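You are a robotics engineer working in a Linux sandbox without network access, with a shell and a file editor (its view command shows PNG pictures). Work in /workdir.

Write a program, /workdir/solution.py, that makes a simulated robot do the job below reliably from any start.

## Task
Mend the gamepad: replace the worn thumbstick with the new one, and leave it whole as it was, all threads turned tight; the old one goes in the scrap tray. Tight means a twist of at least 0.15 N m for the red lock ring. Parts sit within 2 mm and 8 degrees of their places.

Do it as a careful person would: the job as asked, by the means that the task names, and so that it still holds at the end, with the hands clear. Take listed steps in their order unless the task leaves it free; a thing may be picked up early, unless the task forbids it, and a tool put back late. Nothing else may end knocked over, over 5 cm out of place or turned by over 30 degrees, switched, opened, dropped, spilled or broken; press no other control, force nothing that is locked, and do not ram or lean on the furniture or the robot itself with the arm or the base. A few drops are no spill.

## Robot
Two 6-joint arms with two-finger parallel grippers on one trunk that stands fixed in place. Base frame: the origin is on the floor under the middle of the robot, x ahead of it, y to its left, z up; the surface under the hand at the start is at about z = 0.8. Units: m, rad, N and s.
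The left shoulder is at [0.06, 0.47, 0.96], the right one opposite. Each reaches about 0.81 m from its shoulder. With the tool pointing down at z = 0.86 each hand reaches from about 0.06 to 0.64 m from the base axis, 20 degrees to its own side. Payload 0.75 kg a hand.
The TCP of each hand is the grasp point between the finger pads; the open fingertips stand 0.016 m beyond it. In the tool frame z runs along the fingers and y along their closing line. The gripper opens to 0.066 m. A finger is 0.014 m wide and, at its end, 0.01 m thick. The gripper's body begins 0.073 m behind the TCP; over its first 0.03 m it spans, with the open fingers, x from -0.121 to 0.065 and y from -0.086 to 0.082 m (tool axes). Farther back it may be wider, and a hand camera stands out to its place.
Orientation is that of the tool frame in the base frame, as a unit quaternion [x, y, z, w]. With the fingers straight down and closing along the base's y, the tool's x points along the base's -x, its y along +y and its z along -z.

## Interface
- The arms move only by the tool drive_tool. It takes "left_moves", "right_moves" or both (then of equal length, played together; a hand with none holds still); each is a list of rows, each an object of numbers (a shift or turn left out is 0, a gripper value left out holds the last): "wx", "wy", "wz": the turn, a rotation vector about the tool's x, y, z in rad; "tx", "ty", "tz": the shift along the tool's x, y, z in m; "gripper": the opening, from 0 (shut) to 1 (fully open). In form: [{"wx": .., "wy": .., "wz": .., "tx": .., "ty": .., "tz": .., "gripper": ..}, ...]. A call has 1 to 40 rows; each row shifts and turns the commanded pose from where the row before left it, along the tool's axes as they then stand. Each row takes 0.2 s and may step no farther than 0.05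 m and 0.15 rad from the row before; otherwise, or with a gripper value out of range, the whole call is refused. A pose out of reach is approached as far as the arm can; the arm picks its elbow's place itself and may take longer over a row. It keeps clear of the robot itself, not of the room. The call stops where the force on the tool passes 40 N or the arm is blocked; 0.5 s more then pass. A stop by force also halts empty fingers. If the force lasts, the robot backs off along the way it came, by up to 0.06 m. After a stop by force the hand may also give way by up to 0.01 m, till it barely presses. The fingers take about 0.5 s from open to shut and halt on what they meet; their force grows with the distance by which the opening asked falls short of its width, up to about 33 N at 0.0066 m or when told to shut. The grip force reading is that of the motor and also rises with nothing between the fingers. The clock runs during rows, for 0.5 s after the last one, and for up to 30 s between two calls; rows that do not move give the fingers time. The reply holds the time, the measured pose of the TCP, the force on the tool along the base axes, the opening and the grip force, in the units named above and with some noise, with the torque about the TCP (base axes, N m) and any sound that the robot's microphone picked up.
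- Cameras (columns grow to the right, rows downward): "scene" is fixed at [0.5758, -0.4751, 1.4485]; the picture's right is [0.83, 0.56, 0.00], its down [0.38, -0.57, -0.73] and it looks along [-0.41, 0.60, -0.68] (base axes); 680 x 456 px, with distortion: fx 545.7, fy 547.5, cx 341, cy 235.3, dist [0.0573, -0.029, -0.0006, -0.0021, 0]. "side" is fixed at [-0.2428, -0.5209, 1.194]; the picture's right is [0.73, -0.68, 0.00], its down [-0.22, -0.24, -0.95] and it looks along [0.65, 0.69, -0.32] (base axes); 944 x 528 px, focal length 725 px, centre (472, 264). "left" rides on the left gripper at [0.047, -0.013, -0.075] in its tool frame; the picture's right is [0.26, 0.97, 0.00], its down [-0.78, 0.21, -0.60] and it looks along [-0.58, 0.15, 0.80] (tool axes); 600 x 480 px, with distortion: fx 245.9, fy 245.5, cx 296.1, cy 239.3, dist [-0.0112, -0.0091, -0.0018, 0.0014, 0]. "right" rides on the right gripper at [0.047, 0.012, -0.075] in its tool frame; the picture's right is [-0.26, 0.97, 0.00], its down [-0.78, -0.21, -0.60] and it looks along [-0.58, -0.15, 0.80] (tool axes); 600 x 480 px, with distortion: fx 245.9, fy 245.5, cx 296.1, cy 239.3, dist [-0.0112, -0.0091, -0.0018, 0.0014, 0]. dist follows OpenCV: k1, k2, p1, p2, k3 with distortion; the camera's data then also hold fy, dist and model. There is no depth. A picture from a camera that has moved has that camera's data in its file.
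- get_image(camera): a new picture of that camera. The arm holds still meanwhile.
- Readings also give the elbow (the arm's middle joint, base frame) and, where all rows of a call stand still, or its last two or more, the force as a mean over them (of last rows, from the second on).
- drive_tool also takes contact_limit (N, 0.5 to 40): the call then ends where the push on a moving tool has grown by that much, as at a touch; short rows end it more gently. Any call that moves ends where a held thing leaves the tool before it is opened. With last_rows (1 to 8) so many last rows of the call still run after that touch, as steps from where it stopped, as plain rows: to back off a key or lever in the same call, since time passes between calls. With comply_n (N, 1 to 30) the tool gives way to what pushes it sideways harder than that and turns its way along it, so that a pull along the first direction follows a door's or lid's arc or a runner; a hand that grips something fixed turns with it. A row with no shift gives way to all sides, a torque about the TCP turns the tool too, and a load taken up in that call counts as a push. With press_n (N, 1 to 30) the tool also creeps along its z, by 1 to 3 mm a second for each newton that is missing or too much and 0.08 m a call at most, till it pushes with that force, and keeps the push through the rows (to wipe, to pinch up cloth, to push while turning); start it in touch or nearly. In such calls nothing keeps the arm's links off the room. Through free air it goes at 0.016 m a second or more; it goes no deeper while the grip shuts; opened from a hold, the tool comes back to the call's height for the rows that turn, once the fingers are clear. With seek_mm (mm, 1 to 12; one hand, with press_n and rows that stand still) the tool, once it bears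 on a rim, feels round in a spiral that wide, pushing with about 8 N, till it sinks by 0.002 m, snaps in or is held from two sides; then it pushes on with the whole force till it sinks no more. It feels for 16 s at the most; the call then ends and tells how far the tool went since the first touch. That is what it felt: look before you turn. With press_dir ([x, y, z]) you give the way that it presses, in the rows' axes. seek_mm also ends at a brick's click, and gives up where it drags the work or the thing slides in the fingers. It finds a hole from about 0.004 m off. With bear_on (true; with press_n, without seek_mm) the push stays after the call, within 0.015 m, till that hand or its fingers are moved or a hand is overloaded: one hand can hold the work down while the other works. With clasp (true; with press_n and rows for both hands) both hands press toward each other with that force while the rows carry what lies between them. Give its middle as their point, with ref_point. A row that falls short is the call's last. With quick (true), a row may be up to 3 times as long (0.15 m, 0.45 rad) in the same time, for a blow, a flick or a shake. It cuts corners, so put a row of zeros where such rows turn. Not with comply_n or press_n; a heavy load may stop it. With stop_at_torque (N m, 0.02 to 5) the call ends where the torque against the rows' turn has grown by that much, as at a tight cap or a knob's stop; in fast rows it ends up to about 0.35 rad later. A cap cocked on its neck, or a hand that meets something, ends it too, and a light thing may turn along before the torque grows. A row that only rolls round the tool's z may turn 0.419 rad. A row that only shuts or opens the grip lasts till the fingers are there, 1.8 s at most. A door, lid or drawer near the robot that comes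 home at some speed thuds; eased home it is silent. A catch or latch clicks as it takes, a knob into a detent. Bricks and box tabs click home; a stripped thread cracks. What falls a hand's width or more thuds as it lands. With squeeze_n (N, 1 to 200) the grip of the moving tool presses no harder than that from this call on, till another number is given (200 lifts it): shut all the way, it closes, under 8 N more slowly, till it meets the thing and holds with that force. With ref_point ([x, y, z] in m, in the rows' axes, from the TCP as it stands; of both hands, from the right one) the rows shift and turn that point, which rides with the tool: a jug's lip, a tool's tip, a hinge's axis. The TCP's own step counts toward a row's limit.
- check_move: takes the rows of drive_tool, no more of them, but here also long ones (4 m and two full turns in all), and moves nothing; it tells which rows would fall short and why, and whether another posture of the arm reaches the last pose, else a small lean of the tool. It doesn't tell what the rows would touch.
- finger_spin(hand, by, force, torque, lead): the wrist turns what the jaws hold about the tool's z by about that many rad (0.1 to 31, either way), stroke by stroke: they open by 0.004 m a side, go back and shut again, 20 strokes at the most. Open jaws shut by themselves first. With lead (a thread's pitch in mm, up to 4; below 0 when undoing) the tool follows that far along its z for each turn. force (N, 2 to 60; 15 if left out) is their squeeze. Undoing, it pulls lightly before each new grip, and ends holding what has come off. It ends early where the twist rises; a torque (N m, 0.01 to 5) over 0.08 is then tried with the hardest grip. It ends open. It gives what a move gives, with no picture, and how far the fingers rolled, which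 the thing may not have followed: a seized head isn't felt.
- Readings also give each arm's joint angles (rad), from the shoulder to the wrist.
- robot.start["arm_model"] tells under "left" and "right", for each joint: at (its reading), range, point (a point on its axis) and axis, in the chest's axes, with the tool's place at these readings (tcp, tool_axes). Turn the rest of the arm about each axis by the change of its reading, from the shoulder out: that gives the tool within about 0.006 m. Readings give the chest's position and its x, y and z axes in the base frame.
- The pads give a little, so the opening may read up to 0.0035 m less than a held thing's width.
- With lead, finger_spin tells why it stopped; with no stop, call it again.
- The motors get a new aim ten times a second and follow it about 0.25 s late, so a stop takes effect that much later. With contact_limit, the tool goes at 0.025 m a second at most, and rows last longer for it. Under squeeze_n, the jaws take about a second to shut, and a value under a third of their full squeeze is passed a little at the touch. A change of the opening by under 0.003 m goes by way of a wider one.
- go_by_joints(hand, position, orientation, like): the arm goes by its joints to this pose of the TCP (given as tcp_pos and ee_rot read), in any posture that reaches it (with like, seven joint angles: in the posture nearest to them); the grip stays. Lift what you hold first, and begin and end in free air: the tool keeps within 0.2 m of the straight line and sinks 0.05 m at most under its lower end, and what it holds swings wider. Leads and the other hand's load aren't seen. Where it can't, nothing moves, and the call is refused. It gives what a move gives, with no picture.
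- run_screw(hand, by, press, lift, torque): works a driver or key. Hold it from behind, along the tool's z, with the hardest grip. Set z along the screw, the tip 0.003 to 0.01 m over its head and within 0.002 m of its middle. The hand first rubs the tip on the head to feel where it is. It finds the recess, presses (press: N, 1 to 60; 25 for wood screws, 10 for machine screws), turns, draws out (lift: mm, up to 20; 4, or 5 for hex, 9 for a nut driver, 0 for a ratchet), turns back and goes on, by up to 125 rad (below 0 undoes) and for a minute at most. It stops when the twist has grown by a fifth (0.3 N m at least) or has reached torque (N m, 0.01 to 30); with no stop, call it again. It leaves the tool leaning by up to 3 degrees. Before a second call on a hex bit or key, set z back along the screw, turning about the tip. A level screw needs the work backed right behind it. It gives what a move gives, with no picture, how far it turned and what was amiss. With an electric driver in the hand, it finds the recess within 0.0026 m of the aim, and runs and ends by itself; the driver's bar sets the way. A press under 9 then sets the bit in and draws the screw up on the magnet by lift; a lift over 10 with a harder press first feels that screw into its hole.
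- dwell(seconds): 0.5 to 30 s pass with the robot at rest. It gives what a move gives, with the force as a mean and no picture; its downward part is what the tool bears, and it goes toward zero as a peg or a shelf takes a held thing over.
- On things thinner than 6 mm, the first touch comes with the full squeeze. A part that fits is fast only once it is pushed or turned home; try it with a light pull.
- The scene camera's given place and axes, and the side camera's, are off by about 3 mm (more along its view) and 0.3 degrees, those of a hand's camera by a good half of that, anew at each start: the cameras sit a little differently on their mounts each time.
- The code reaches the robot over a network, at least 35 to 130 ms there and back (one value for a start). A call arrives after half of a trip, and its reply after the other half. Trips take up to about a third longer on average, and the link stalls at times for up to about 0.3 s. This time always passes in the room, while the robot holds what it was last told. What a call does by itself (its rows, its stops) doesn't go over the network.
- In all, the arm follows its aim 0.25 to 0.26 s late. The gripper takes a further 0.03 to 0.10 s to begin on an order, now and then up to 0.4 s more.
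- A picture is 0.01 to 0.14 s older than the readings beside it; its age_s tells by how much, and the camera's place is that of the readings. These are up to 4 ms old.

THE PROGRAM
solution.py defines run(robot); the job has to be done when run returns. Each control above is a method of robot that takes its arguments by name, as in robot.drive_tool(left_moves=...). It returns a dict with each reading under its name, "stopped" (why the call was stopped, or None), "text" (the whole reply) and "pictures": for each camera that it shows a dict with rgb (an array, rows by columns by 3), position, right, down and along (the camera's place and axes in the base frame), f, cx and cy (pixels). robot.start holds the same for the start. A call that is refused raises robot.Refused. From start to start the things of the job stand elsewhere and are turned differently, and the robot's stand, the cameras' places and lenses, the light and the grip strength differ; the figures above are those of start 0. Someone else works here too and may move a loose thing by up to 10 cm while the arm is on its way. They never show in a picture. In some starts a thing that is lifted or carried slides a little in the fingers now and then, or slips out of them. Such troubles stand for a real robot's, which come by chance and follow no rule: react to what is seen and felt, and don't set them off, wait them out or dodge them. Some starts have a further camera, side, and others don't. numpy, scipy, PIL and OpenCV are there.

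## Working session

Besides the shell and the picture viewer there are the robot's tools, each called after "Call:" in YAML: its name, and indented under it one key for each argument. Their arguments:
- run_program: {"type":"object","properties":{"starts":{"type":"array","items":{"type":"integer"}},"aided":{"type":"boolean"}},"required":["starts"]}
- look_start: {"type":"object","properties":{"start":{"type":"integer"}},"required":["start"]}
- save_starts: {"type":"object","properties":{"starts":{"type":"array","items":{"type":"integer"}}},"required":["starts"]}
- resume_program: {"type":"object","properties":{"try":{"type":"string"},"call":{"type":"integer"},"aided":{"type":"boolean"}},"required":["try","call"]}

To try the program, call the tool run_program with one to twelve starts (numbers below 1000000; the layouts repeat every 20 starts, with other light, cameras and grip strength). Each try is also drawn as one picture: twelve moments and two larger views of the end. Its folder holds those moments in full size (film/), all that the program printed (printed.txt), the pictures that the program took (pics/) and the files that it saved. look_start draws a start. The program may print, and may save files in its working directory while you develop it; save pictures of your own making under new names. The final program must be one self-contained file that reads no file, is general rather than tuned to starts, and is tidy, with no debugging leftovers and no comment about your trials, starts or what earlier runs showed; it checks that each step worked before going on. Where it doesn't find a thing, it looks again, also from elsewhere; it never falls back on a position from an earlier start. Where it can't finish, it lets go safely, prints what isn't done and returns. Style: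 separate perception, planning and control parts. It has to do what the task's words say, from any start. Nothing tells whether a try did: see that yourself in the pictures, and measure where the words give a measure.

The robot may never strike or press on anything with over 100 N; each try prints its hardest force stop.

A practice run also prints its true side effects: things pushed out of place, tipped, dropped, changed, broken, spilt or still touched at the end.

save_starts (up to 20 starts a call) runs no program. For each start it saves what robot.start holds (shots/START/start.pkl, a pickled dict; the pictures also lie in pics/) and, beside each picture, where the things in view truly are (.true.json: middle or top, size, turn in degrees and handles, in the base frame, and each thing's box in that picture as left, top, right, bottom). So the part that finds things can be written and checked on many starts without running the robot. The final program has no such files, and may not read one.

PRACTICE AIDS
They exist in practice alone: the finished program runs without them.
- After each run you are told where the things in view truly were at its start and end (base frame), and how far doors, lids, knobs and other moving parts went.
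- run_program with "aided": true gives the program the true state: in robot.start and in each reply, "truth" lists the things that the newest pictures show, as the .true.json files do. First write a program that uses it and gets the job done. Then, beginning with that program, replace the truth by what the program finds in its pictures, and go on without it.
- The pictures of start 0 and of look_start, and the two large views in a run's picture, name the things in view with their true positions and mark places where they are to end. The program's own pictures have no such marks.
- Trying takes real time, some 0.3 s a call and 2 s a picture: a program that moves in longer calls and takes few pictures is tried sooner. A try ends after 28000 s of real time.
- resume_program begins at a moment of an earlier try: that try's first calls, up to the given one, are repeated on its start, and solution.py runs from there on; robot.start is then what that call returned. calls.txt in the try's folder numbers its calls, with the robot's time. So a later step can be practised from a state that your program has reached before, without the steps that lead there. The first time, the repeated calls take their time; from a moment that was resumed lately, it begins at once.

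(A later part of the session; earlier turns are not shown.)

```bash
cd /workdir/dev; cat vis.py ba.py fingermodel.py
```

```text
import numpy as np, cv2, json, glob, pickle
from scipy.spatial import ConvexHull
from scipy.spatial.transform import Rotation as Rot
np.set_printoptions(precision=3, suppress=True, linewidth=170)

def frame(p=(0,0,0),R=None):
    T=np.eye(4); T[:3,3]=p
    if R is not None: T[:3,:3]=R
    return T
def rotv(v): return cv2.Rodrigues(np.asarray(v,float))[0]
def vec(R): return Rot.from_matrix(R).as_rotvec()
def rz(a): return rotv([0,0,a])
def inv(T): return frame(-T[:3,:3].T@T[:3,3],T[:3,:3].T)
def app(T,P): return np.asarray(P,float)@T[:3,:3].T+T[:3,3]
def twist(d): return frame(d[:3],rotv(d[3:]))

class View:
    """all lengths in mm"""
    def __init__(s,d,rgb=None):
        rgb=d['rgb'] if rgb is None else rgb
        s.K=np.array([[d['f'],0,d['cx']],[0,d.get('fy',d['f']),d['cy']],[0,0,1.]])
        D=np.array(d.get('dist',np.zeros(5)),float)
        h,w=rgb.shape[:2]; s.w,s.h=w,h
        mx,my=cv2.initUndistortRectifyMap(s.K,D,None,s.K,(w,h),cv2.CV_32FC1)
        s.rgb=cv2.remap(np.ascontiguousarray(rgb),mx,my,cv2.INTER_CUBIC,borderMode=cv2.BORDER_REPLICATE)
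        s.valid=(mx>1)&(mx<w-2)&(my>1)&(my<h-2)
        s.img=s.rgb.astype(np.float32)
        s.T=frame(np.array(d['position'])*1e3,Rot.from_matrix(np.array([d['right'],d['down'],d['along']]).T).as_matrix())
    def px(s,Q):
        z=np.maximum(Q[...,2:],1.)
        return Q[...,:2]/z*[s.K[0,0],s.K[1,1]]+s.K[:2,2]
    def ray(s,uv):
        uv=np.asarray(uv,float)
        return np.concatenate([(uv-s.K[:2,2])/[s.K[0,0],s.K[1,1]],np.ones(uv.shape[:-1]+(1,))],-1)
    def at(s,uv,img=None):
        uv=uv.astype(np.float32)
        return cv2.remap(s.img if img is None else img,uv[...,0],uv[...,1],cv2.INTER_LINEAR,borderMode=cv2.BORDER_REPLICATE)
    def inside(s,uv):
        i=np.round(uv).astype(int); ok=(i[:,0]>2)&(i[:,0]<s.w-3)&(i[:,1]>2)&(i[:,1]<s.h-3)
        ok[ok]=s.valid[i[ok,1],i[ok,0]]; return ok
    def ortho(s,T,z,half=(80,110),res=0.2,c=(0,0)):
        xs=np.arange(half[0],-half[0],-res)+c[0]; ys=np.arange(half[1],-half[1],-res)+c[1]
        X,Y=np.meshgrid(xs,ys,indexing='ij')
        uv=s.px(app(T,np.stack([X,Y,np.full_like(X,z)],-1))).astype(np.float32)
        return cv2.remap(s.rgb,uv[...,0],uv[...,1],cv2.INTER_CUBIC)
def load(f): return View(json.load(open(f[:-4]+'.json')),cv2.imread(f)[...,::-1].copy())
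def truth(i):
    d={}
    for f in glob.glob(f'/workdir/shots/{i}/pics/*.true.json'):
        for t in json.load(open(f))['things']: d[t['name']]=t
    return d
def save(f,rgb): cv2.imwrite(f,np.ascontiguousarray(rgb[...,::-1]))
def grid(im,half,res,step=10,c=(0,0),a=0.25):
    g=im.copy()
    for x in np.arange(-half[0],half[0]+1e-9,step):
        r=int(round((half[0]-x)/res)); cv2.line(g,(0,r),(im.shape[1],r),(0,255,0),1)
    for y in np.arange(-half[1],half[1]+1e-9,step):
        k=int(round((half[1]-y)/res)); cv2.line(g,(k,0),(k,im.shape[0]),(0,255,0),1)
    g=cv2.addWeighted(im,1-a,g,a,0)
    for x in np.arange(-half[0],half[0]+1e-9,step): cv2.putText(g,f'{x+c[0]:.0f}',(2,int(round((half[0]-x)/res))-2),0,0.4,(255,255,0),1)
    for y in np.arange(-half[1],half[1]+1e-9,step): cv2.putText(g,f'{y+c[1]:.0f}',(int(round((half[1]-y)/res))+2,12),0,0.4,(255,255,0),1)
    return g

class Solid:
    def __init__(s,pts,colour,weight=1.,name=''):
        s.pts=np.asarray(pts,float); s.colour=np.array(colour if colour is not None else (np.nan,)*3,float); s.weight=weight; s.name=name; s._pl=None
    @property
    def planes(s):
        if s._pl is None: s._pl=np.unique(np.round(ConvexHull(s.pts).equations,5),axis=0)
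        return s._pl
    def hit(s,o,d):
        N=s.planes; num=-(N[:,:3]@o+N[:,3]); den=d@N[:,:3].T
        with np.errstate(divide='ignore',invalid='ignore'): t=num/den
        tin=np.where(den<0,t,0).max(1); tout=np.where(den>0,t,np.inf).min(1)
        return np.where(tin<tout,tin,np.inf)
def loft(corners,prof,n=24):
    """corners: (x,y) or (x,y,dr) core points; prof: (radius,z) pairs"""
    C=np.array([tuple(c)+(0,)*(3-len(c)) for c in corners],float)
    a=(np.arange(n)+.5)*2*np.pi/n; U=np.c_[np.cos(a),np.sin(a)]
    k=1/np.sqrt(np.cos(np.pi/n))**1.33
    out=[]
    for r,z in prof:
        for c in C: out.append(np.c_[c[:2]+U*(r+c[2])*k,np.full(n,z)])
    return np.vstack(out)
def box(x0,x1,y0,y1,z0,z1): return np.array([[x,y,z] for x in (x0,x1) for y in (y0,y1) for z in (z0,z1)],float)

def outline(view,parts,step=3.,back=(175,150,115),off=1.5,use=None):
    """parts: list of (T part->camera, solids). Returns samples on visible silhouette edges"""
    S=[];hulls=[]
    for pi,(T,solids) in enumerate(parts):
        for si,so in enumerate(solids):
            Q=app(T,so.pts)
            if Q[:,2].min()<5:
                keep=Q[:,2]>=5
                if keep.sum()<4: continue
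            else: keep=np.ones(len(Q),bool)
            idx=np.flatnonzero(keep); uv=view.px(Q[idx])
            lo,hi=uv.min(0),uv.max(0)
            if hi[0]<0 or hi[1]<0 or lo[0]>view.w or lo[1]>view.h: continue
            hulls.append((pi,si,lo,hi))
            if so.weight<=0 or (use is not None and pi not in use): continue
            h=cv2.convexHull(uv.astype(np.float32),returnPoints=False)[:,0]
            a,b=h,np.roll(h,-1); e=uv[b]-uv[a]; L=np.hypot(*e.T); cum=np.r_[0,np.cumsum(L)]
            n=int(np.clip(cum[-1]/step,8,3000)); sp=(np.arange(n)+.5)*cum[-1]/n
            k=np.minimum(np.searchsorted(cum,sp,'right')-1,len(h)-1); t=(sp-cum[k])/np.maximum(L[k],1e-9)
            za,zb=Q[idx[a[k]],2],Q[idx[b[k]],2]; t3=t*za/(t*za+(1-t)*zb)
            nr=np.c_[e[k,1],-e[k,0]]/np.maximum(L[k],1e-9)[:,None]
            p=uv[a[k]]+e[k]*t[:,None]
            ok=view.inside(p)
            P=so.pts[idx[a[k]]]*(1-t3[:,None])+so.pts[idx[b[k]]]*t3[:,None]
            S.append(np.c_[np.full(n,pi),np.full(n,si),idx[a[k]],idx[b[k]],t3,p,nr,P,np.full(n,so.weight)][ok])
    if not S: return None
    S=np.vstack(S); n=len(S)
    if n==0: return None
    uv=np.vstack([S[:,5:7]-S[:,7:9]*min(off,0.7),S[:,5:7]+S[:,7:9]*off])
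    D=view.ray(uv); best=np.full(2*n,np.inf); lab=np.full((2*n,2),-1); col=np.tile(np.array(back,float),(2*n,1))
    for pi,si,lo,hi in hulls:
        T,solids=parts[pi]; m=np.flatnonzero(((uv>=lo)&(uv<=hi)).all(1))
        if not len(m): continue
        Ti=inv(T); t=solids[si].hit(Ti[:3,3],D[m]@Ti[:3,:3].T); w=t<best[m]; m=m[w]
        best[m]=t[w]; lab[m]=pi,si; col[m]=solids[si].colour
    diff=col[n:]-col[:n]
    zs=np.array([0.]*n)
    for pi,(T,_) in enumerate(parts):
        m=S[:,0]==pi; zs[m]=app(T,S[m,9:12])[:,2]
    with np.errstate(invalid='ignore'): ok=(lab[:n]==S[:,:2]).all(1)&(np.linalg.norm(diff,axis=1)>40)&(best[n:]>zs-3)
    S=S[ok]
    return dict(part=S[:,0].astype(int),solid=S[:,1].astype(int),a=S[:,2].astype(int),b=S[:,3].astype(int),t=S[:,4],uv=S[:,5:7],n=S[:,7:9],P=S[:,9:12],w=S[:,12],diff=diff[ok])
def search(view,E,reach,uv=None):
    uv=E['uv'] if uv is None else uv
    o=np.arange(-reach-1,reach+1.01,0.5); tg=E['n'][:,::-1]*[1,-1]
    G=uv[:,None]+o[None,:,None]*E['n'][:,None]
    prof=(view.at(G+tg[:,None]*.7)+view.at(G-tg[:,None]*.7))/2
    dn=np.linalg.norm(E['diff'],axis=1); p=(prof*(E['diff']/dn[:,None])[:,None]).sum(-1)
    g=(p[:,3:]+p[:,2:-1]-p[:,1:-2]-p[:,:-3])/2; oc=(o[1:-2]+o[2:-1])/2
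    pk=(g[:,1:-1]>=g[:,2:])&(g[:,1:-1]>=g[:,:-2])
    sc=np.where(pk,np.minimum(g[:,1:-1],0.5*dn[:,None])*np.exp(-.5*(oc[1:-1]/reach)**2)+0.01*g[:,1:-1],0)
    k=sc.argmax(1)+1; i=np.arange(len(k)); a,b,c=g[i,k-1],g[i,k],g[i,k+1]
    d=oc[k]+0.5*np.clip(0.5*(a-c)/np.minimum(a-2*b+c,-1e-6),-.5,.5)
    q=np.clip((b/dn-0.05)/0.1,0,1)*(sc.max(1)>0)
    return d,q
def jac(view,T,P,n):
    Q=app(T,P); z=Q[:,2]
    g=np.c_[n[:,0]*view.K[0,0]/z,n[:,1]*view.K[1,1]/z,-(n[:,0]*view.K[0,0]*Q[:,0]+n[:,1]*view.K[1,1]*Q[:,1])/z**2]@T[:3,:3]
    return np.c_[g,np.cross(P,g)]
def fit(view,T,solids,others=(),reaches=(6,4,3,2,2),sig=(10,10,10,.1,.1,.1),back=(175,150,115),step=3.):
    T0=T; W=1/np.array(sig,float)**2
    for reach in reaches:
        E=outline(view,[(T,solids)]+list(others),back=back,use=[0],step=step)
        if E is None or len(E['uv'])<8: return T,0,None
        d,q=search(view,E,reach); tgt=E['uv']+E['n']*d[:,None]
        for it in range(5):
            r=((tgt-view.px(app(T,E['P'])))*E['n']).sum(1); J=jac(view,T,E['P'],E['n'])
            c=max(0.5,reach*0.6/(1+it)); w=q*E['w']/(1+(r/c)**2)
            D=inv(T0)@T; x=np.r_[D[:3,3],vec(D[:3,:3])]
            H=(J.T*w)@J+np.diag(W); T=T@twist(np.linalg.solve(H,(J.T*w)@r-W*x))
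    E.update(r=r,q=q,tgt=tgt,H=H)
    return T,float((q*(np.abs(r)<1)).mean()),E
def coarse(view,T,solids,others=(),span=40,turns=(-.08,-.04,0,.04,.08),scales=(.95,1,1.05),back=(175,150,115)):
    E=outline(view,[(T,solids)]+list(others),back=back,use=[0],step=6.)
    if E is None or len(E['uv'])<8: return T,0
    g=cv2.GaussianBlur(view.img.mean(2),(0,0),1.8); gx=cv2.Sobel(g,cv2.CV_32F,1,0)/8; gy=cv2.Sobel(g,cv2.CV_32F,0,1)/8
    m=np.hypot(gx,gy)+6; G=np.dstack([gx/m,gy/m])
    pol=np.sign(E['diff'].mean(1))[:,None]*E['n']; c=E['P'].mean(0)
    o=np.arange(-span,span+1,2.); O=np.stack(np.meshgrid(o,o),-1).reshape(-1,2)
    best=(-1,None)
    for a in turns:
        for s in scales:
            Qc=app(T,c); T1=frame(Qc*(s-1))@frame(Qc)@frame(R=rotv(Qc/np.linalg.norm(Qc)*a))@frame(-Qc)@T
            uv=view.px(app(T1,E['P']))
            sc=np.maximum((view.at(uv[:,None]+O[None],G)*pol[:,None]).sum(-1),-.2).mean(0); k=sc.argmax()
            if sc[k]>best[0]:
                u0=view.px(app(T1,c)); r0,r1=view.ray(u0),view.ray(u0+O[k]); r0/=np.linalg.norm(r0); r1/=np.linalg.norm(r1)
                best=(sc[k],frame(R=rotv(np.cross(r0,r1)))@T1)
    return best[1],best[0]
def draw(view,E,sc=3,pad=15,gamma=0.7):
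    lo=np.maximum(E['uv'].min(0).astype(int)-pad,0); hi=E['uv'].max(0).astype(int)+pad
    im=view.rgb[lo[1]:hi[1],lo[0]:hi[0]]; im=(255*(im/255.)**gamma).astype(np.uint8)
    im=cv2.resize(im,None,fx=sc,fy=sc,interpolation=cv2.INTER_CUBIC)
    uv=E['tgt']-E['n']*E['r'][:,None] if 'r' in E else E['uv']
    for i,u in enumerate(uv):
        good=('r' not in E) or (abs(E['r'][i])<1 and E['q'][i]>.5)
        cv2.circle(im,tuple(((u-lo+.5)*sc*8-4).astype(int)),8,(0,255,0) if good else (255,0,0),-1,cv2.LINE_AA,3)
    return im
def tile(ims,cols,size,labels=None):
    out=[]
    for i,im in enumerate(ims):
        s=min(size[0]/im.shape[1],size[1]/im.shape[0]); im=cv2.resize(im,(int(im.shape[1]*s),int(im.shape[0]*s)),interpolation=cv2.INTER_AREA if s<1 else cv2.INTER_CUBIC)
        c=np.zeros((size[1],size[0],3),np.uint8); c[:im.shape[0],:im.shape[1]]=im
        if labels: cv2.putText(c,str(labels[i]),(4,16),0,0.5,(255,255,0),1)
        out.append(c)
    while len(out)%cols: out.append(np.zeros_like(out[0]))
    return np.vstack([np.hstack(out[r:r+cols]) for r in range(0,len(out),cols)])
from vis import *
def ba(p,free,build,shots,poses,reaches=(4,3,2,2),prior=None,back=(175,150,115),step=3.,verbose=True):
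    """shots: dict(view,key,arg,others,pre) ; poses[key]=dict(T,T0,sig). part->cam = pre@T"""
    p=dict(p); p0=dict(p); keys=list(poses); nf=len(free); N=nf+6*len(keys)
    for reach in reaches:
        cache={}
        def models(arg):
            if arg not in cache:
                base=build(p,arg); ds=[]
                for f in free:
                    q=dict(p); q[f]+=0.01; ds.append([(a.pts-b.pts)/0.01 for a,b in zip(build(q,arg),base)])
                cache[arg]=(base,[np.stack([d[i] for d in ds],-1) if ds else np.zeros(b.pts.shape+(0,)) for i,b in enumerate(base)])
            return cache[arg]
        data=[]
        for sh in shots:
            base,D=models(sh.get('arg')); v=sh['view']; T=sh.get('pre',np.eye(4))@poses[sh['key']]['T']
            E=outline(v,[(T,base)]+sh.get('others',[]),use=[0],back=sh.get('back',back),step=step)
            if E is None or len(E['uv'])<5: continue
            d,q=search(v,E,reach); J=jac(v,T,E['P'],E['n'])
            dP=np.stack([D[s][a]*(1-t)+D[s][b]*t for s,a,b,t in zip(E['solid'],E['a'],E['b'],E['t'])])
            Jp=np.einsum('ni,nif->nf',J[:,:3],dP); k=nf+6*keys.index(sh['key'])
            E.update(q=q,tgt=E['uv']+E['n']*d[:,None]); sh['E']=E
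            data.append((np.r_[np.arange(nf),k+np.arange(6)],np.c_[Jp,J],d,q*E['w']*sh.get('w',1),E))
        x=np.zeros(N)
        for it in range(6):
            H=np.zeros((N,N)); g=np.zeros(N); c=max(0.4,reach*.7/(1+it))
            for idx,J,d,w0,E in data:
                r=d-J@x[idx]; w=w0/(1+(r/c)**2); H[np.ix_(idx,idx)]+=(J.T*w)@J; g[idx]+=(J.T*w)@d; E['r']=r
            for i,f in enumerate(free):
                m,s=(prior or {}).get(f,(p[f],1.5)); H[i,i]+=1/s**2; g[i]+=(m-p[f])/s**2
            for j,k in enumerate(keys):
                P=poses[k]; sl=slice(nf+6*j,nf+6*j+6)
                # prior given about point P['about'] (part frame)
                A=frame(P.get('about',(0,0,0))); D=inv(A)@inv(P['T0'])@P['T']@A; e=np.r_[D[:3,3],vec(D[:3,:3])]
                M=np.eye(6); M[:3,3:]=-np.cross(np.eye(3),A[:3,3]); Wt=np.diag(1/np.array(P['sig'],float)**2)
                H[sl,sl]+=M.T@Wt@M; g[sl]-=M.T@Wt@e
            x=np.linalg.solve(H,g)
        for i,f in enumerate(free): p[f]=round(float(p[f]+x[i]),3)
        for j,k in enumerate(keys): poses[k]['T']=poses[k]['T']@twist(x[nf+6*j:nf+6*j+6])
        r=np.concatenate([E['r'] for *_,E in data]); q=np.concatenate([E['q'] for *_,E in data])
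        if verbose: print('reach',reach,'n',len(r),'inl',((abs(r)<1)*q).mean().round(3),'med',np.median(abs(r[q>.5])).round(3),flush=True)
    sd=np.sqrt(np.diag(np.linalg.inv(H)))[:nf]
    if verbose: print({f:(round(p[f],2),round(float(s),2)) for f,s in zip(free,sd)})
    return p
from vis import *
def mount(h):
    s=1 if h=='left' else -1
    return frame([47,-12.6*s,-76],Rot.from_matrix(np.array([[.256*s,.967,0],[-.776,.205*s,-.596],[-.577,.153*s,.802]]).T).as_matrix())
F0=dict(ax=8.44,ay=0.09,az=16.21,bx=-1.29,by=-0.06,bz=15.81,cx=-23.02,cy=5.87,cz=-45,dx=18.5,dy=1.7,dz=-28,ex=17.27,ey=21.1,ez=-28,t=1.66)
def fingers(p,op):
    g=type('P',(),p); S=[]
    for s in (1,-1):
        V=np.array([[g.ax,g.ay,g.az],[g.bx,g.by,g.bz],[g.ax,g.ay+g.t,g.az],[g.bx,g.by+g.t,g.bz],[g.cx,g.cy,g.cz],[g.dx,g.dy,g.dz],[g.ex,g.ey,g.ez],[-13,22,-28],[g.cx,22,g.cz]],float)
        K=loft([(24,-45)],[(9,0),(9,23)],12)[:,[0,2,1]]
        K=np.vstack([K,box(-27,26,-1,25,-75,-52),[[g.dx+1,-.5,g.dz+3],[g.ex+1,24,g.ez+3],[-17,-.5,-28]]])
        for P,c,w in ((V,(25,20,15),1),(K,None,0)):
            P=P.copy(); P[:,1]=s*(P[:,1]+op/2); S.append(Solid(P,c,w))
    return S
```

```bash
cd /workdir/dev; cat padmodel.py models.py kin.py ctl0.py
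```

```text
from vis import *
WHITE=(205,205,200); DARK=(45,45,48); PLATE=(70,75,85)
P0=dict(px0=-62,px1=68,py=97,pz=5, top=31.5, bx0=-36,bx1=52,by=80,br=24, fil=5, seam=19, gx=-32,gy=63,gr=20,gx2=0,gy2=58,gr2=22,
 dx=31,dy=58,dl=11.5,dw=3.5,dz=34.5, sx=37,sy=13,sl=4,sw=2.3,sz=33, kx=31,ky=-58,ko=9.5,kr=4,kz=35, cr=26,cl=26,cz=42.7,cz0=31.5, capr=9,capz=56,capz0=50,ballz=33,ballr=14,capy=26,bally=-26,
 pegy=88,pegx0=-25,pegx1=22,pegxb=-42,pegxf=58,pegyf=16,pegr0=6,pegr1=4,pegz=20)
def fillet(r,f,z0,z1): return [(r,z0)]+[(r-f+f*np.cos(a),z1-f+f*np.sin(a)) for a in np.linspace(0,np.pi/2,5)]
def pad(p,cover=True):
    g=type('P',(),p); S=[]
    S.append(Solid(box(g.px0,g.px1,-g.py,g.py,0,g.pz),PLATE,name='plate'))
    core=[(x,y) for x in (g.bx0+g.br,g.bx1-g.br) for y in (-g.by+g.br,g.by-g.br)]
    S.append(Solid(loft(core,fillet(g.br,g.fil,g.seam,g.top),40),WHITE,.5,'body'))
    S.append(Solid(loft(core,[(g.br-4,5),(g.br-.2,10),(g.br-.2,g.seam)],24),DARK,0))
    for s in (1,-1):
        c=[(g.gx,s*g.gy),(g.gx2,s*g.gy2,g.gr2-g.gr)]
        S.append(Solid(loft(c,fillet(g.gr,g.fil,g.seam,g.top),32),WHITE,.5,'grip'))
        S.append(Solid(loft(c,[(g.gr-4,5),(g.gr-.2,10),(g.gr-.2,g.seam)],24),DARK,0))
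        S.append(Solid(box(g.sx-g.sw,g.sx+g.sw,s*g.sy-g.sl,s*g.sy+g.sl,g.top,g.sz),DARK,name='small'))
    S.append(Solid(box(g.dx-g.dl,g.dx+g.dl,g.dy-g.dw,g.dy+g.dw,g.top,g.dz),DARK,name='dpad'))
    S.append(Solid(box(g.dx-g.dw,g.dx+g.dw,g.dy-g.dl,g.dy+g.dl,g.top,g.dz),DARK,name='dpad'))
    for (a,b),c in zip([(1,0),(0,-1),(-1,0),(0,1)],[(95,45,140),(190,115,70),(115,125,135),(190,175,130)]):
        S.append(Solid(loft([(g.kx+a*g.ko,g.ky+b*g.ko)],[(g.kr,g.top),(g.kr,g.kz-.6),(g.kr-.6,g.kz)],16),c,name='key'))
    for x,y in [(g.pegx0,g.pegy),(g.pegx0,-g.pegy),(g.pegx1,g.pegy-2),(g.pegx1,-g.pegy+2),(g.pegxb,0),(g.pegxf,g.pegyf),(g.pegxf,-g.pegyf)]:
        S.append(Solid(loft([(x,y)],[(g.pegr0,5),(g.pegr0,g.pegz-4),(g.pegr1,g.pegz)],16),(25,25,27),.3,'peg'))
    if cover:
        S.append(Solid(loft([(0,g.cl),(0,-g.cl)],[(g.cr,g.cz0),(g.cr,g.cz)],48),(55,55,58),name='cover'))
        S.append(Solid(loft([(0,g.capy)],[(g.capr,g.capz0),(g.capr,g.capz)],24),(140,135,125),.5,name='cap'))
        S.append(Solid(loft([(0,g.bally)],[(g.ballr*np.cos(a),g.ballz+g.ballr*np.sin(a)) for a in np.linspace(0.5,1.5,6)],24),WHITE,0,name='ball'))
    return S

P1={'px0': -59.75, 'px1': 67.8, 'py': 95.69, 'pz': 3.99, 'top': 31.11, 'bx0': -30.98, 'bx1': 54.8, 'by': 80.49, 'br': 32.44, 'fil': 5.71, 'seam': 18.82, 'gx': -29.84, 'gy': 62.9, 'gr': 19.81, 'gx2': 0.0, 'gy2': 53.66, 'gr2': 27.51, 'dx': 30.95, 'dy': 56.93, 'dl': 11.22, 'dw': 3.53, 'dz': 33.15, 'sx': 40.94, 'sy': 12.97, 'sl': 4.23, 'sw': 2.21, 'sz': 31.76, 'kx': 30.94, 'ky': -56.86, 'ko': 9.97, 'kr': 4.59, 'kz': 33.75, 'cr': 25.84, 'cl': 25.91, 'cz': 42.0, 'cz0': 31.11, 'capr': 9.67, 'capz': 54.8, 'capz0': 54.7, 'ballz': 33.0, 'ballr': 14.0, 'capy': 26.0, 'bally': -26.0, 'pegy': 89.12, 'pegx0': -25.89, 'pegx1': 22.03, 'pegxb': -37.41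, 'pegxf': 61.33, 'pegyf': 15.99, 'pegr0': 5.92, 'pegr1': 5.83, 'pegz': 17.95}
from vis import *
from padmodel import *
GREEN=(25,110,60); BLUE=(30,90,175); RED=(190,35,30); METAL=(165,155,135); BLACK=(30,28,28)
def cyl(x,y,prof,n=32): return loft([(x,y)],prof,n)
I0=dict(bo=18.3,bi=15.8,bz=36.5,by_=26,bx_=0,sl_=8.7,sw_=4.6,sz_=23,hl=6,hw=2,hz=21,rr=20,rz_=35,ry=-26,rx=0,ballr_=14,ballz_=33)
def padonly(p):
    return [s for s in pad(p,False) if s.name not in ('plate','peg')]
def plate(p):
    return [s for s in pad(p,False) if s.name in ('plate','peg')]
def inner(p,socket=True):
    g=type('P',(),p); S=[]
    S.append(Solid(cyl(g.bx_,g.by_,[(g.bo,g.top),(g.bo,g.bz)],40),(70,68,70),2,'boss'))
    S.append(Solid(cyl(g.bx_,g.by_,[(g.bi,g.bz),(g.bi,g.bz+.02)],40),(15,80,45),1,'well'))
    S.append(Solid(cyl(g.rx,g.ry,[(g.rr,g.top),(g.rr,g.rz_)],40),(55,53,55),1,'retainer'))
    S.append(Solid(cyl(g.rx,g.ry,[(g.ballr_*np.cos(a),g.ballz_+g.ballr_*np.sin(a)) for a in np.linspace(0.1,1.5,8)],24),WHITE,.3,'ball'))
    return S
S0=dict(pl=5.5,pw=1.5,b0=7,b1=8.6,bw=10.5,mw=10,m1=19,dr=8.3,d1=23,d2=28,dr2=4,sr=2.8,c0=33.5,c1=38.5,c2=40,cr=9.7,cr2=8.5)
def stick(p,cap=BLUE):
    g=type('P',(),p)
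    return [Solid(box(-g.pl,g.pl,-g.pw,g.pw,0,g.b0),BLACK,1,'plug'),
     Solid(box(-g.bw,g.bw,-g.bw,g.bw,g.b0,g.b1),GREEN,1,'board'),
     Solid(box(-g.mw,g.mw,-g.mw,g.mw,g.b1,g.m1),METAL,.5,'body'),
     Solid(cyl(0,0,[(g.dr,g.m1),(g.dr,g.d1),(g.dr2,g.d2)],24),BLACK,.7,'dome'),
     Solid(cyl(0,0,[(g.sr,g.d2),(g.sr,g.c0)],12),BLACK,.5,'stem'),
     Solid(cyl(0,0,[(g.cr,g.c0),(g.cr,g.c1),(g.cr2,g.c2)],32),cap,1,'cap')]
from vis import *
IDX=[0,1,3,4,5,6]
class Kin:
    def __init__(s,start,h):
        m=start['arm_model'][h]; C=frame(np.array(start['chest position'])*1e3,Rot.from_matrix(np.array(start['chest axes']).T).as_matrix())
        s.axis=np.array(m['axis'])[IDX]@C[:3,:3].T; s.axis/=np.linalg.norm(s.axis,axis=1)[:,None]
        s.point=app(C,np.array(m['point'])[IDX]*1e3); s.at=np.array(m['at'])[IDX]; s.range=np.array(m['range'])[IDX]
        s.tool=C@frame(np.array(m['tcp'])*1e3,Rot.from_matrix(np.array(m['tool_axes']).T).as_matrix())
    def fk(s,q,jac=False):
        T=np.eye(4); A=[];P=[]
        for a,p,d in zip(s.axis,s.point,q-s.at):
            A.append(T[:3,:3]@a); P.append(app(T,p)); R=rotv(a*d); T=T@frame(p-R@p,R)
        T=T@s.tool
        if not jac: return T
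        A=np.array(A); return T,np.vstack([np.cross(A,T[:3,3]-np.array(P)).T,A.T])
    def ik(s,T,q,n=30):
        q=np.array(q,float); W=np.array([1,1,1,200,200,200.])
        for i in range(n):
            F,J=s.fk(q,True); e=np.r_[T[:3,3]-F[:3,3],vec(T[:3,:3]@F[:3,:3].T)]*W
            if np.abs(e).max()<.005: break
            J=J*W[:,None]; d=np.linalg.solve(J.T@J+np.eye(6)*(1+.02*e@e),J.T@e); q+=d*min(1,.4/np.abs(d).max())
        return q
import numpy as np, pickle, time
from vis import *
def rd(r,h): return frame(np.array(r[h+'_tcp_pos'])*1e3,Rot.from_quat(r[h+'_ee_rot']).as_matrix())
def mk(p,yaw=0,pitch=0,roll=0):
    return frame(p,(Rot.from_euler('z',yaw,degrees=True)*Rot.from_euler('y',180+pitch,degrees=True)*Rot.from_euler('x',roll,degrees=True)).as_matrix())
def rows(A,B,step=30,rs=0.14,g=None):
    d=B[:3,3]-A[:3,3]; w=vec(A[:3,:3].T@B[:3,:3])
    n=int(max(1,np.ceil(np.linalg.norm(d)/step),np.ceil(np.linalg.norm(w)/rs)))
    out=[];R=A[:3,:3]
    for i in range(n):
        t=R.T@d/n/1e3; r=dict(tx=t[0],ty=t[1],tz=t[2],wx=w[0]/n,wy=w[1]/n,wz=w[2]/n)
        if g is not None: r['gripper']=g
        out.append({k:float(v) for k,v in r.items()}); R=R@rotv(w/n)
    return out
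class Rig:
    def __init__(s,robot):
        s.robot=robot; s.r=robot.start; s.log=[]; s.cmd={h:rd(s.r,h) for h in ('left','right')}
    def go(s,h,T,g=None,step=30,**kw):
        r=s.robot.drive_tool(**{h+'_moves':rows(s.cmd[h],T,g=g,step=step)},**kw); s.r=r; s.cmd[h]=T
        B=rd(r,h); s.log.append(('go',h,T,r))
        print('go',h,T[:3,3],'err',B[:3,3]-T[:3,3],np.degrees(vec(B[:3,:3]@T[:3,:3].T)),r['stopped'],r[h+'_ft_force'],r[h+'_opening'],'t',r['t'])
        return r
    def pic(s,c,tag=''):
        r=s.robot.get_image(camera=c); s.log.append(('pic',c,tag,s.r,r)); return View(r['pictures'][c])
    def save(s): pickle.dump(s.log,open('log.pkl','wb'))
```

```bash
cd /workdir/dev; cat ctl1.py plan0.py
```

```text
import numpy as np, pickle, time
from vis import *
from kin import *
from ctl0 import rd,mk,rows
from fingermodel import *
from padmodel import *
from scipy.optimize import least_squares
PADC=pad(P1); PADN=pad(P1,False)
class Arm:
    def __init__(s,rig,h,start):
        s.rig=rig; s.h=h; s.K=Kin(start,h); s.cmd=rd(start,h); s.q=s.K.at.copy(); s.qc=s.K.ik(s.cmd,s.q)
        s.x=np.zeros(12); s.obs=[]; s.local=np.eye(4)
        s.M,q,_=fit(View(start['pictures'][h]),inv(mount(h)),fingers(F0,start[h+'_opening']*1e3),reaches=(12,8,4,2,2),sig=[2]*3+[.003]*3)
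        s.lag=np.array([[-1.5,-18,-4,-1,-4,-4],[3,5,7,6,0,2]])*1e-3
        s.update(start)
    def update(s,r):
        s.read=rd(r,s.h); s.q=s.K.ik(s.read,np.array(r[s.h+'_joint angles'])[IDX]); s.op=r[s.h+'_opening']*1e3; s.F=np.array(r[s.h+'_ft_force']); s.Tq=np.array(r[s.h+'_torque']); s.gf=r[s.h+'_finger_force']
    def model(s,q,x=None):
        x=s.x if x is None else x
        return frame(x[9:12])@s.K.fk(q+x[:6]*1e-3)@frame(x[6:9])
    @property
    def pose(s): return s.model(s.q)
    def aim(s,T,q=None):
        return s.K.ik(frame(-s.x[9:12])@T@frame(-s.x[6:9]),(s.q if q is None else q)+s.x[:6]*1e-3)-s.x[:6]*1e-3
    def calib(s):
        def res(x):
            out=[]
            for q,T in s.obs:
                F=s.model(q,x); out.append(np.r_[F[:3,3]-T[:3,3],vec(F[:3,:3]@T[:3,:3].T)*200]/.4)
            return np.r_[np.ravel(out),x/np.array([30]*3+[60]*3+[2]*6)]
        r=least_squares(res,s.x); s.x=r.x; return np.abs(r.fun[:-12].reshape(-1,6)*.4).max(0)
    def drive(s,rws,tag='',**kw):
        r=s.rig.call('drive_tool',**{s.h+'_moves':rws},**kw); return r
    def go(s,T,g=None,step=30,rs=.14,still=0,tag='go',free=True,**kw):
        A=s.pose; d=T[:3,3]-A[:3,3]; w=vec(T[:3,:3]@A[:3,:3].T)
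        n=int(max(1,np.ceil(np.linalg.norm(d)/step),np.ceil(np.linalg.norm(w)/rs)))
        Q=[s.q]
        for k in range(1,n+1): Q.append(s.aim(frame(A[:3,3]+d*k/n,rotv(w*k/n)@A[:3,:3]),Q[-1]))
        return s.path(Q,g,still,tag,free,T,**kw)
    def path(s,Q,g=None,still=0,tag='go',free=True,T=None,**kw):
        Q=np.array(Q); lag=np.clip(s.qc-s.q,s.lag[0]*.7+s.lag[1]*.3,s.lag[0]*.3+s.lag[1]*.7); ref=Q[0].copy(); way=np.zeros(6); rws=[]; C=s.cmd; Cs=[C]; q0=s.q
        for q in Q[1:]:
            m=np.abs(q-ref)>1.2e-3; way[m]=np.sign(q-ref)[m]; ref[m]=q[m]
            lag=np.where(way>0,s.lag[1],np.where(way<0,s.lag[0],lag)); qc=q+lag; N=s.K.fk(qc)
            new=rows(C,N,step=49,rs=.149,g=g); rws+=new; Cs+=[N]*len(new); C=N
        r=s.drive(rws+[{'tx':0.}]*still,**kw); s.cmd=C; s.qc=qc
        if r['stopped']:
            s.cmd=s.read; s.qc=s.q.copy(); s.lost=True
        elif free:
            m=(way!=0)&(np.abs(Q[-1]-q0)>4e-3); e=s.qc-s.q-lag
            big=m&((np.abs(e)>9e-3)|getattr(s,'lost',False)); s.lost=False
            s.qc=s.qc-e*big; s.cmd=s.K.fk(s.qc)
            for j in np.flatnonzero(m&~big): s.lag[int(way[j]>0),j]+=.25*e[j]
        if tag: s.show(tag,T)
        return r
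    def roll(s,a,dz=0,rs=.3,g=None,tag='roll',**kw):
        """turn by a about the vertical (only the last joint), rising dz"""
        n=int(np.ceil(abs(a)/rs)); row={'wz':float(-a/n),'tz':float(-dz/n/1e3)}
        if g is not None: row['gripper']=g
        r=s.drive([row]*n,**kw)
        if r['stopped']:
            s.qc[5]=s.q[5]; s.cmd=s.K.fk(s.qc)
        else:
            s.cmd=s.cmd@frame([0,0,-dz],rz(-a)); s.qc=s.K.ik(s.cmd,s.q)
        if tag: s.show(tag)
        return r
    def settle(s,T,tol=.8,n=6,**kw):
        for i in range(n):
            s.go(T,tag='',**kw)
            if np.linalg.norm(s.pose[:3,3]-T[:3,3])<tol: break
        s.show(f'settle{i}',T)
    def grip(s,g,**kw):
        s.drive([{'gripper':float(g)}]+[{'tx':0.}]*2,**kw); s.show('grip')
    def show(s,tag,T=None):
        B=s.pose; r=s.rig.r
        print(s.rig.n,s.h[0],tag,(B[:3,3]-s.rig.W[:3,3]).round(1),'' if T is None else ('err',(B[:3,3]-T[:3,3]).round(1).tolist(),np.degrees(vec(B[:3,:3]@T[:3,:3].T)).round(1).tolist()),'lag',np.round((s.qc-s.q)*1e3).astype(int),'F',s.F,s.Tq,'op',round(s.op,1),s.gf,r['stopped'] or '',{k:v for k,v in r.items() if not k.startswith(('left','right','chest','t','pictures','stopped'))} or '')
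    def pic(s,tag=''):
        r=s.rig.call('get_image',camera=s.h); v=View(r['pictures'][s.h]); v.q=s.K.ik(v.T@inv(mount(s.h)),s.q); v.C=s.model(v.q)@inv(s.M); v.op=s.op; v.M=s.M; v.hand=s.h; v.tag=tag; v.n=s.rig.n
        s.rig.views.append(v); return v
    def padview(s,S=PADC,tag='pad',use=True):
        v=s.pic(tag); oth=[(s.M,fingers(F0,s.op))]; W=s.rig.W
        T=inv(v.C)@W
        if len(s.obs)<2: T,sc=coarse(v,T,S,oth)
        T,q,E=fit(v,T,S,oth); Tt=W@inv(T)@s.M; F=s.model(v.q); v.Cp=W@inv(T)
        print('  padview',round(q,2),(Tt[:3,3]-F[:3,3]).round(1),np.degrees(vec(Tt[:3,:3]@F[:3,:3].T)).round(1),end=' ')
        if q>.35 and use: s.obs.append((v.q,Tt)); print('res',s.calib().round(1),end='')
        print(); return v
class Rig:
    def __init__(s,robot):
        s.robot=robot; s.r=robot.start; s.n=0; s.views=[]; s.texts=[]
        s.truth={t['name']:t for t in robot.start['truth']}
        c=np.array(s.truth['black oval cover']['centre'])*1e3; s.W=frame([c[0],c[1],800])
        s.arms={h:Arm(s,h,robot.start) for h in ('left','right')}
    def call(s,name,**kw):
        r=getattr(s.robot,name)(**kw); s.n+=1; s.texts.append((s.n,name,r['text']))
        for t in r.get('truth') or []: s.truth[t['name']]=t
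        if 'left_tcp_pos' in r:
            s.r=r
            for a in s.arms.values(): a.update(r)
        return r
    def tell(s,*names):
        for n in names:
            t=s.truth[n]; print('   ',n,(np.array(t['centre'])*1e3-s.W[:3,3]).round(1),t['yaw'],t['tilt'],t['foot_top_z'])
    def __getstate__(s):
        d=dict(s.__dict__); d['robot']=None; d['views']=[]; d['r']={k:v for k,v in s.r.items() if k!='pictures'}; return d
    def check(s,name):
        pickle.dump(s,open(name+'.pkl','wb')); print('CHECK',name,'call',s.n); s.dump()
    def dump(s):
        out=[]
        for v in s.views:
            w=View.__new__(View); w.__dict__=dict(v.__dict__); w.img=None; out.append(w)
        pickle.dump(out,open('views.pkl','wb')); open('texts.txt','w').write('\n\n'.join(f'## {n} {k}\n{t}' for n,k,t in s.texts))
def resume(robot,f):
    s=pickle.load(open(f,'rb')); s.robot=robot; return s
def views(run):
    V=pickle.load(open(f'/workdir/runs/{run}/views.pkl','rb'))
    for v in V: v.img=v.rgb.astype(np.float32)
    return V
def lookat(arm,p,dist,azim,elev,up=0):
    """tool pose with the camera at dist from p"""
    a,e=np.radians([azim,elev]); z=-np.array([np.cos(a)*np.cos(e),np.sin(a)*np.cos(e),np.sin(e)])
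    x=np.cross(z,[0,0,1.]); x/=np.linalg.norm(x); C=frame(p-z*dist,np.c_[x,np.cross(z,x),z])@frame(R=rotv([-np.radians(up),0,0]))
    return C@arm.M
KP=np.array([43,265,227,10.4,37,10.4])
def push(s,F,n=5):
    _,J=s.K.fk(s.q+s.x[:6]*1e-3,True); d=J[:3].T@np.array(F,float)/1e3/KP
    qc=s.qc+d; rws=[]; C=s.cmd
    for k in range(1,n+1):
        N=s.K.fk(s.qc+d*k/n); rws+=rows(C,N); C=N
    s.drive(rws); s.cmd=C; s.qc=qc; s.show('push')
Arm.push=push
from ctl1 import *
def hand_boxes(op):
    h=op/2
    B=[(-36,36,-76,76,-102,-72),(-112,-30,-25,25,-138,-85),(30,65,-28,28,-95,-68),(-35,35,-35,35,-215,-100)]
    for x0,x1,t,z0,z1 in [(-4,10,5.5,8,16),(-7,12,9,0,8),(-12,15,15,-14,0),(-18,19,22,-28,-14),(-27,33,25,-72,-28)]:
        B+=[(x0,x1,h,h+t,z0,z1),(x0,x1,-h-t,-h,z0,z1)]
    return np.array(B,float)
def skin(B,step=14):
    out=[]
    for b in B:
        ax=[np.linspace(b[2*i],b[2*i+1],max(2,int(np.ceil((b[2*i+1]-b[2*i])/step))+1)) for i in range(3)]
        G=np.stack(np.meshgrid(*ax,indexing='ij'),-1); m=np.ones(G.shape[:3],bool); m[1:-1,1:-1,1:-1]=False; out.append(G[m])
    return np.vstack(out)
def dist(P,B):
    d=np.maximum(B[None,:,0::2]-P[:,None],P[:,None]-B[None,:,1::2])
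    return np.where(d.max(2)>0,np.linalg.norm(np.maximum(d,0),axis=2),d.max(2)).min()
def lean(p,az,tilt,spin):
    """tool leaning by tilt toward azimuth az; spin 0: bracket (-x) on the upper side"""
    return frame(p,rz(np.radians(az))@rotv([0,np.radians(tilt),0])@np.diag([1,-1,-1.])@rz(np.radians(spin)))
def reach(K,T):
    sh=K.point[1]; w=app(T,[0,0,-200]); d=w-sh; a0=K.at[0]-np.arctan2(*(K.tool[:2,3]-sh[:2])[::-1]); best=None
    q=K.at.copy(); q[0]=a0+np.arctan2(d[1],d[0]); q[1:]=[.5,1.3,0,1.,0]
    for j6 in (0,2.,-2.):
        q[5]=j6; r=K.ik(T,q,40); F=K.fk(r); r[5]=(r[5]+np.pi)%(2*np.pi)-np.pi
        if np.linalg.norm(F[:3,3]-T[:3,3])<.1 and np.linalg.norm(F[:3,:3]-T[:3,:3])<.01: return r,np.linalg.norm(d)
    return None,np.linalg.norm(d)
if __name__=='__main__':
    S=pickle.load(open('../shots/0/start.pkl','rb')); K={h:Kin(S,h) for h in ('left','right')}
    for h in K: print(h,K[h].range.round(2).tolist(),K[h].point.round(0).tolist(),K[h].axis.round(2).tolist(),K[h].at)
    for c in [(413,195),(363,95),(313,-5),(413,-5),(313,195)]:
        o=np.array([*c,800.]); azr=np.degrees(np.arctan2(-470-c[1],60-c[0])); azl=np.degrees(np.arctan2(470-c[1],60-c[0]))
        print(c,'az',round(azr),round(azl))
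        for tilt in (20,30,40,50,60,70):
            T=lean(o+[0,26,60],azr,tilt,0); q,d=reach(K['right'],T)
            res=[]
            for lt in (30,45,60):
              for la in (90,azl):
                for sp in (0,45,-45,90,-90):
                    H=lean(o+[-8,55,31],la,lt,sp)@frame([-3.6,0,-16]); P=app(H,skin(hand_boxes(0)))
                    if reach(K['left'],H)[0] is None: continue
                    res.append((round(dist(app(inv(T),P),hand_boxes(30))),round(P[skin(hand_boxes(0))[:,2]<-25,2].min()-800),lt,round(la),sp))
            print('  right pull tilt',tilt,round(d),None if q is None else q.round(2),sorted([r for r in res if r[1]>30])[::-1][:4])
```

View /workdir/start0/pics/000_scene.png

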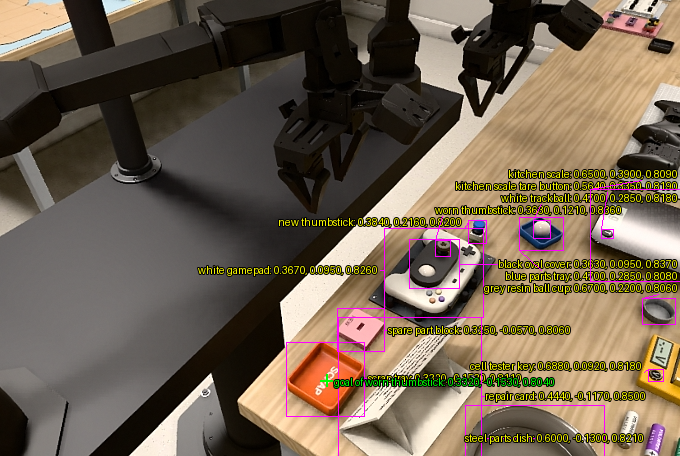

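```bash
cd /workdir/dev; cat mont.py t11.py; cat ../runs/014_start0/printed.txt | cut -c1-220; ls ../runs/014_start0 ../runs/014_start0/pics | head -80
```

```text
import sys,cv2,numpy as np,glob,os
def mont(files,out,cols=3,scale=1.0,crop=None,labels=None):
    ims=[]
    for i,f in enumerate(files):
        im=cv2.imread(f) if isinstance(f,str) else f
        if crop: im=im[crop[1]:crop[3],crop[0]:crop[2]]
        if ims: im=cv2.resize(im,(ims[0].shape[1],ims[0].shape[0]),interpolation=cv2.INTER_CUBIC)
        else: im=cv2.resize(im,None,fx=scale,fy=scale,interpolation=cv2.INTER_CUBIC if scale>1 else cv2.INTER_AREA)
        lab=labels[i] if labels else (os.path.basename(f) if isinstance(f,str) else str(i))
        im=np.ascontiguousarray(im); cv2.putText(im,lab,(5,16),0,0.5,(0,255,255),1); ims.append(im)
    while len(ims)%cols: ims.append(np.zeros_like(ims[0]))
    cv2.imwrite(out,np.vstack([np.hstack(ims[r:r+cols]) for r in range(0,len(ims),cols)]))
if __name__=='__main__':
    mont(sys.argv[4:],sys.argv[1],int(sys.argv[2]),float(sys.argv[3]))
from ctl1 import *
from models import *
from ba import ba
R=pickle.load(open('../runs/014_start0/in.pkl','rb')); W=R.W
P=dict(P1,**I0); shots=[];poses={}
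V=[v for v in views('013_start0') if v.tag=='socket']
build=lambda p,a: padonly(p)+inner(p)
for k,v in enumerate(V):
    oth=[(v.M,fingers(F0,v.op)),(inv(v.C)@W,plate(P1))]
    T,q,E=fit(v,inv(v.C)@W,build(P,0),oth); print(q,(inv(W)@v.C@T)[:3,3],np.degrees(vec((inv(W)@v.C@T)[:3,:3])))
    poses[k]=dict(T=T,T0=T,sig=[50]*3+[.3]*3); shots.append(dict(view=v,key=k,others=oth))
# views with the old stick in place: it hides part of the boss
for k,v in enumerate([v for v in views('010_start0')+views('012_start0') if v.tag in('bare','pad')]):
    T0=inv(v.C)@W; oth=[(v.M,fingers(F0,v.op)),(T0,plate(P1))]
    T,q,E=fit(v,T0,padonly(P1),oth+[(T0,[Solid(cyl(0,y,[(21,31),(21,56)]),None,0) for y in (26,-26)])]); print(q,(inv(W)@v.C@T)[:3,3],np.degrees(vec((inv(W)@v.C@T)[:3,:3])))
    oth.append((T,[Solid(cyl(0,26,[(17,37),(17,38)]),None,0),Solid(cyl(0,26,[(11,37),(11,57)]),None,0)]))
    poses[k+10]=dict(T=T,T0=T,sig=[50]*3+[.3]*3); shots.append(dict(view=v,key=k+10,others=oth))
P=ba(P,['bo','bi','bz','by_','bx_','rr','rz_','ry','rx','ballr_','ballz_'],build,shots,poses,reaches=(5,4,3,2,2))
save('../pics/a.png',tile([draw(s['view'],s['E']) for s in shots[0:5:2]+shots[7::3]],3,(600,560)))
pickle.dump((P,[(s['view'].n,poses[s['key']]['T']) for s in shots]),open('inner.pkl','wb'))
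ims=[]
for s in shots[:5]:
    im=s['view'].ortho(poses[s['key']]['T'],23,half=(12,12),res=.06,c=(0,26)); ims.append(grid((255*(im/255.)**.7).astype(np.uint8),(12,12),.06,2,(0,26)))
save('../pics/b.png',tile(ims,5,(400,400)))
219 l go [ 24.3 120.4  79.8] ('err', [0.3, -0.8, -0.2], [-0.0, 0.2, -0.3]) lag [ -3 -21   9  -2 -11   4] F [ 7.4 -5.6 -1.9] [-0.06  0.04  0.03] op 36.8 0.1  
224 l settle4 [ 23.8 121.4  61.5] ('err', [-0.2, 0.2, -0.5], [0.1, 0.3, -0.3]) lag [ 1  4  8  2 -9  5] F [-0.3  0.2  2. ] [-0.02  0.04  0.06] op 36.8 0.2  
225 l go [ 23.8 121.5  46.2] ('err', [-0.2, 0.3, 0.2], [0.0, 0.1, 0.3]) lag [  1   7   5   0 -10   5] F [ 0.9 -0.4  3.3] [0.02 0.18 0.04] op 36.8 0.0  
227 l grip [ 23.7 121.7  45.4]  lag [ 1  6  3  3 -6  0] F [-1.1  0.5  4.8] [ 0.04 -0.06 -0.06] op 18.0 19.2  
    new thumbstick [ 21. 121.  20.] 3.0 0 [0.8, 0.84]
229 l go [ 24.1 120.1 100.3] ('err', [0.1, -1.1, 0.3], [-0.2, -0.0, 0.1]) lag [  0 -18  -8   7  -3  -1] F [ 0.1 -0.7 -4.2] [-0.06 -0.12 -0.01] op 18.0 19.1  
    new thumbstick [ 22. 119.  75.] 3.0 0 [0.855, 0.895]
231 l go [ -1.9  27.5 130. ] ('err', [-1.1, -0.3, -0.0], [0.2, 0.1, -0.2]) lag [-1  6 -8  2 -8  7] F [-5.2  5.9 -1.6] [-0.13 -0.05  0.04] op 18.0 19.2  
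232 r go [ -98.9 -200.9  153.8] ('err', [1.1, -0.9, -6.2], [-0.9, 1.1, -0.4]) lag [ 9  5  3  4 -6  7] F [-2.8 -4.7 -0.7] [-0.21  0.06  0.03] op 66.1 0.1  
233 r go [-13.7 -19.2 129.1] ('err', [-0.9, 0.6, 2.9], [-0.1, -0.1, 0.3]) lag [ 3  9  2  4 -6  4] F [-5.1 -5.9  1.7] [-0.18  0.08  0.02] op 66.1 0.0  
255 r go [ -96.5 -196.4  163. ] ('err', [3.5, 3.6, 3.0], [1.4, -1.2, 0.0]) lag [ -3 -18   4   0   2   4] F [ 2.5  5.6 -1. ] [ 0.2  -0.11 -0.04] op 66.1 0.1  
256 l go [-9.4 15.  91.5] ('err', [-8.8, -6.8, 1.5], [0.2, -0.0, -3.7]) lag [ -3   8   7   4 -15   7] F [ 0.7 -0.9  3. ] [ 0.05  0.19 -0.01] op 18.0 19.8  
262 l settle5 [-1.4 22.2 78.4] ('err', [-0.8, 0.4, -1.6], [0.1, 0.2, 0.3]) lag [  0 -13 -11   0  -2   3] F [-1.5  0.4 -4.1] [-0.15 -0.08  0.03] op 18.0 19.4  
  padview 0.75 [-0.6  3.3  1.6] [-2.3 -0.4  0.1] 
    new thumbstick [-1. 24. 53.] -87.0 0 [0.833, 0.873]
    white gamepad [ 3. -1. 26.] -91.0 0 [0.805, 0.847]
CHECK over call 263
264 l z74 [-0.8 22.3 75. ] ('err', [-0.3, 0.4, 1.0], [0.0, -0.1, -0.2]) lag [  0  10   4   5 -12   2] F [-0.4  0.7  7. ] [ 0.18  0.12 -0.07] op 18.0 19.3  
265 l z71 [ 0.4 21.6 74.3] ('err', [0.9, -0.2, 3.3], [-0.3, -0.2, -0.0]) lag [  1  13   8   4 -12  10] F [ 1.4 -0.3 11.2] [ 0.16  0.21 -0.11] op 18.0 19.8  
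266 l z69 [ 0.9 22.2 73.2] ('err', [1.4, 0.4, 4.2], [-0.4, -0.3, 0.3]) lag [  5  16   6   3 -11   5] F [ 1.2  0.  12.1] [ 0.17  0.24 -0.06] op 18.0 19.7  
    new thumbstick [ 0. 23. 49.] -88.0 4 [0.828, 0.869]
268 l z67 [ 1.3 22.2 72.8] ('err', [1.9, 0.4, 5.8], [-0.6, -0.4, 0.2]) lag [  5  20   5   3 -10  -1] F [ 1.   0.8 12.6] [0.13 0.3  0.  ] op 18.1 19.7  
269 l z65 [ 2.5 22.6 72. ] ('err', [3.0, 0.7, 7.0], [-0.7, -0.8, 0.2]) lag [ 7 23  3  6 -6  2] F [ 0.   2.8 14.5] [0.08 0.29 0.04] op 18.2 20.7  
    new thumbstick [ 1. 24. 47.] -88.0 9 [0.825, 0.869]
271 l z63 [ 4.7 25.2 68.8] ('err', [5.2, 3.4, 5.8], [-0.2, -0.6, 0.6]) lag [13 18  3 15 -9  0] F [-2.9  5.8 10.4] [0.03 0.   0.  ] op 18.4 20.3  
272 l z61 [ 6.4 26.1 64.4] ('err', [6.9, 4.3, 3.4], [-0.2, -0.6, 0.6]) lag [17 13  7 14 -9  2] F [-0.4  3.9  9.7] [ 0.29  0.07 -0.11] op 18.4 20.5  
    new thumbstick [ 2. 25. 42.] -89.0 17 [0.819, 0.866]
274 l z59 [ 6.4 25.3 64.1] ('err', [7.0, 3.5, 5.1], [-0.6, -0.7, 0.9]) lag [16 18  6 12 -5  6] F [ 4.7 -1.8 13.5] [ 0.32  0.07 -0.15] op 18.4 20.7  
275 l z57 [ 6.4 24.8 64. ] ('err', [6.9, 3.0, 7.0], [-0.7, -0.9, 0.7]) lag [16 22  5 12  0  0] F [ 4.4 -0.4 15.1] [ 0.27  0.03 -0.07] op 18.4 20.4  
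276 l z55 [ 6.6 23.4 63.7] ('err', [7.1, 1.6, 8.7], [-0.8, -1.0, 0.5]) lag [14 22 11 13 -4  3] F [-0.4  3.6 14.7] [ 0.07 -0.09 -0.11] op 18.4 20.5  
    new thumbstick [ 2. 25. 42.] -90.0 15 [0.819, 0.864]
278 l z52 [ 6.5 22.3 63.5] ('err', [7.1, 0.5, 11.5], [-1.0, -1.1, 0.8]) lag [ 12  27  14  13 -12   3] F [ 0.1  3.6 19.7] [ 0.27  0.16 -0.14] op 18.4 20.6  
279 l z49 [ 6.6 21.9 63.4] ('err', [7.2, 0.1, 14.4], [-1.3, -1.3, 0.4]) lag [ 13  34  13  11 -12   2] F [-1.1  5.  24. ] [ 0.38  0.19 -0.13] op 18.4 20.6  
    new thumbstick [ 2. 24. 42.] -90.0 16 [0.819, 0.864]
CHECK in call 280
../runs/014_start0:
calls.txt
film
film.png
in.pkl
over.pkl
pics
printed.txt
solution.py
texts.txt
views.pkl

../runs/014_start0/pics:
260_left.json
260_left.png
269_left.json
269_left.png
271_left.json
271_left.png
273_left.json
273_left.png
279_right.json
279_right.png
280_left.json
280_left.png
282_right.json
282_right.png
283_left.json
283_left.png
285_right.json
285_right.png
286_left.json
286_left.png
288_right.json
288_right.png
289_left.json
289_left.png
291_right.json
291_right.png
292_left.json
292_left.png
294_right.json
294_right.png
295_left.json
295_left.png
297_right.json
297_right.png
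298_left.json
298_left.png
308_left.json
308_left.png
312_left.json
312_left.png
315_left.json
315_left.png
319_left.json
319_left.png
323_left.json
323_left.png
326_left.json
326_left.png
```

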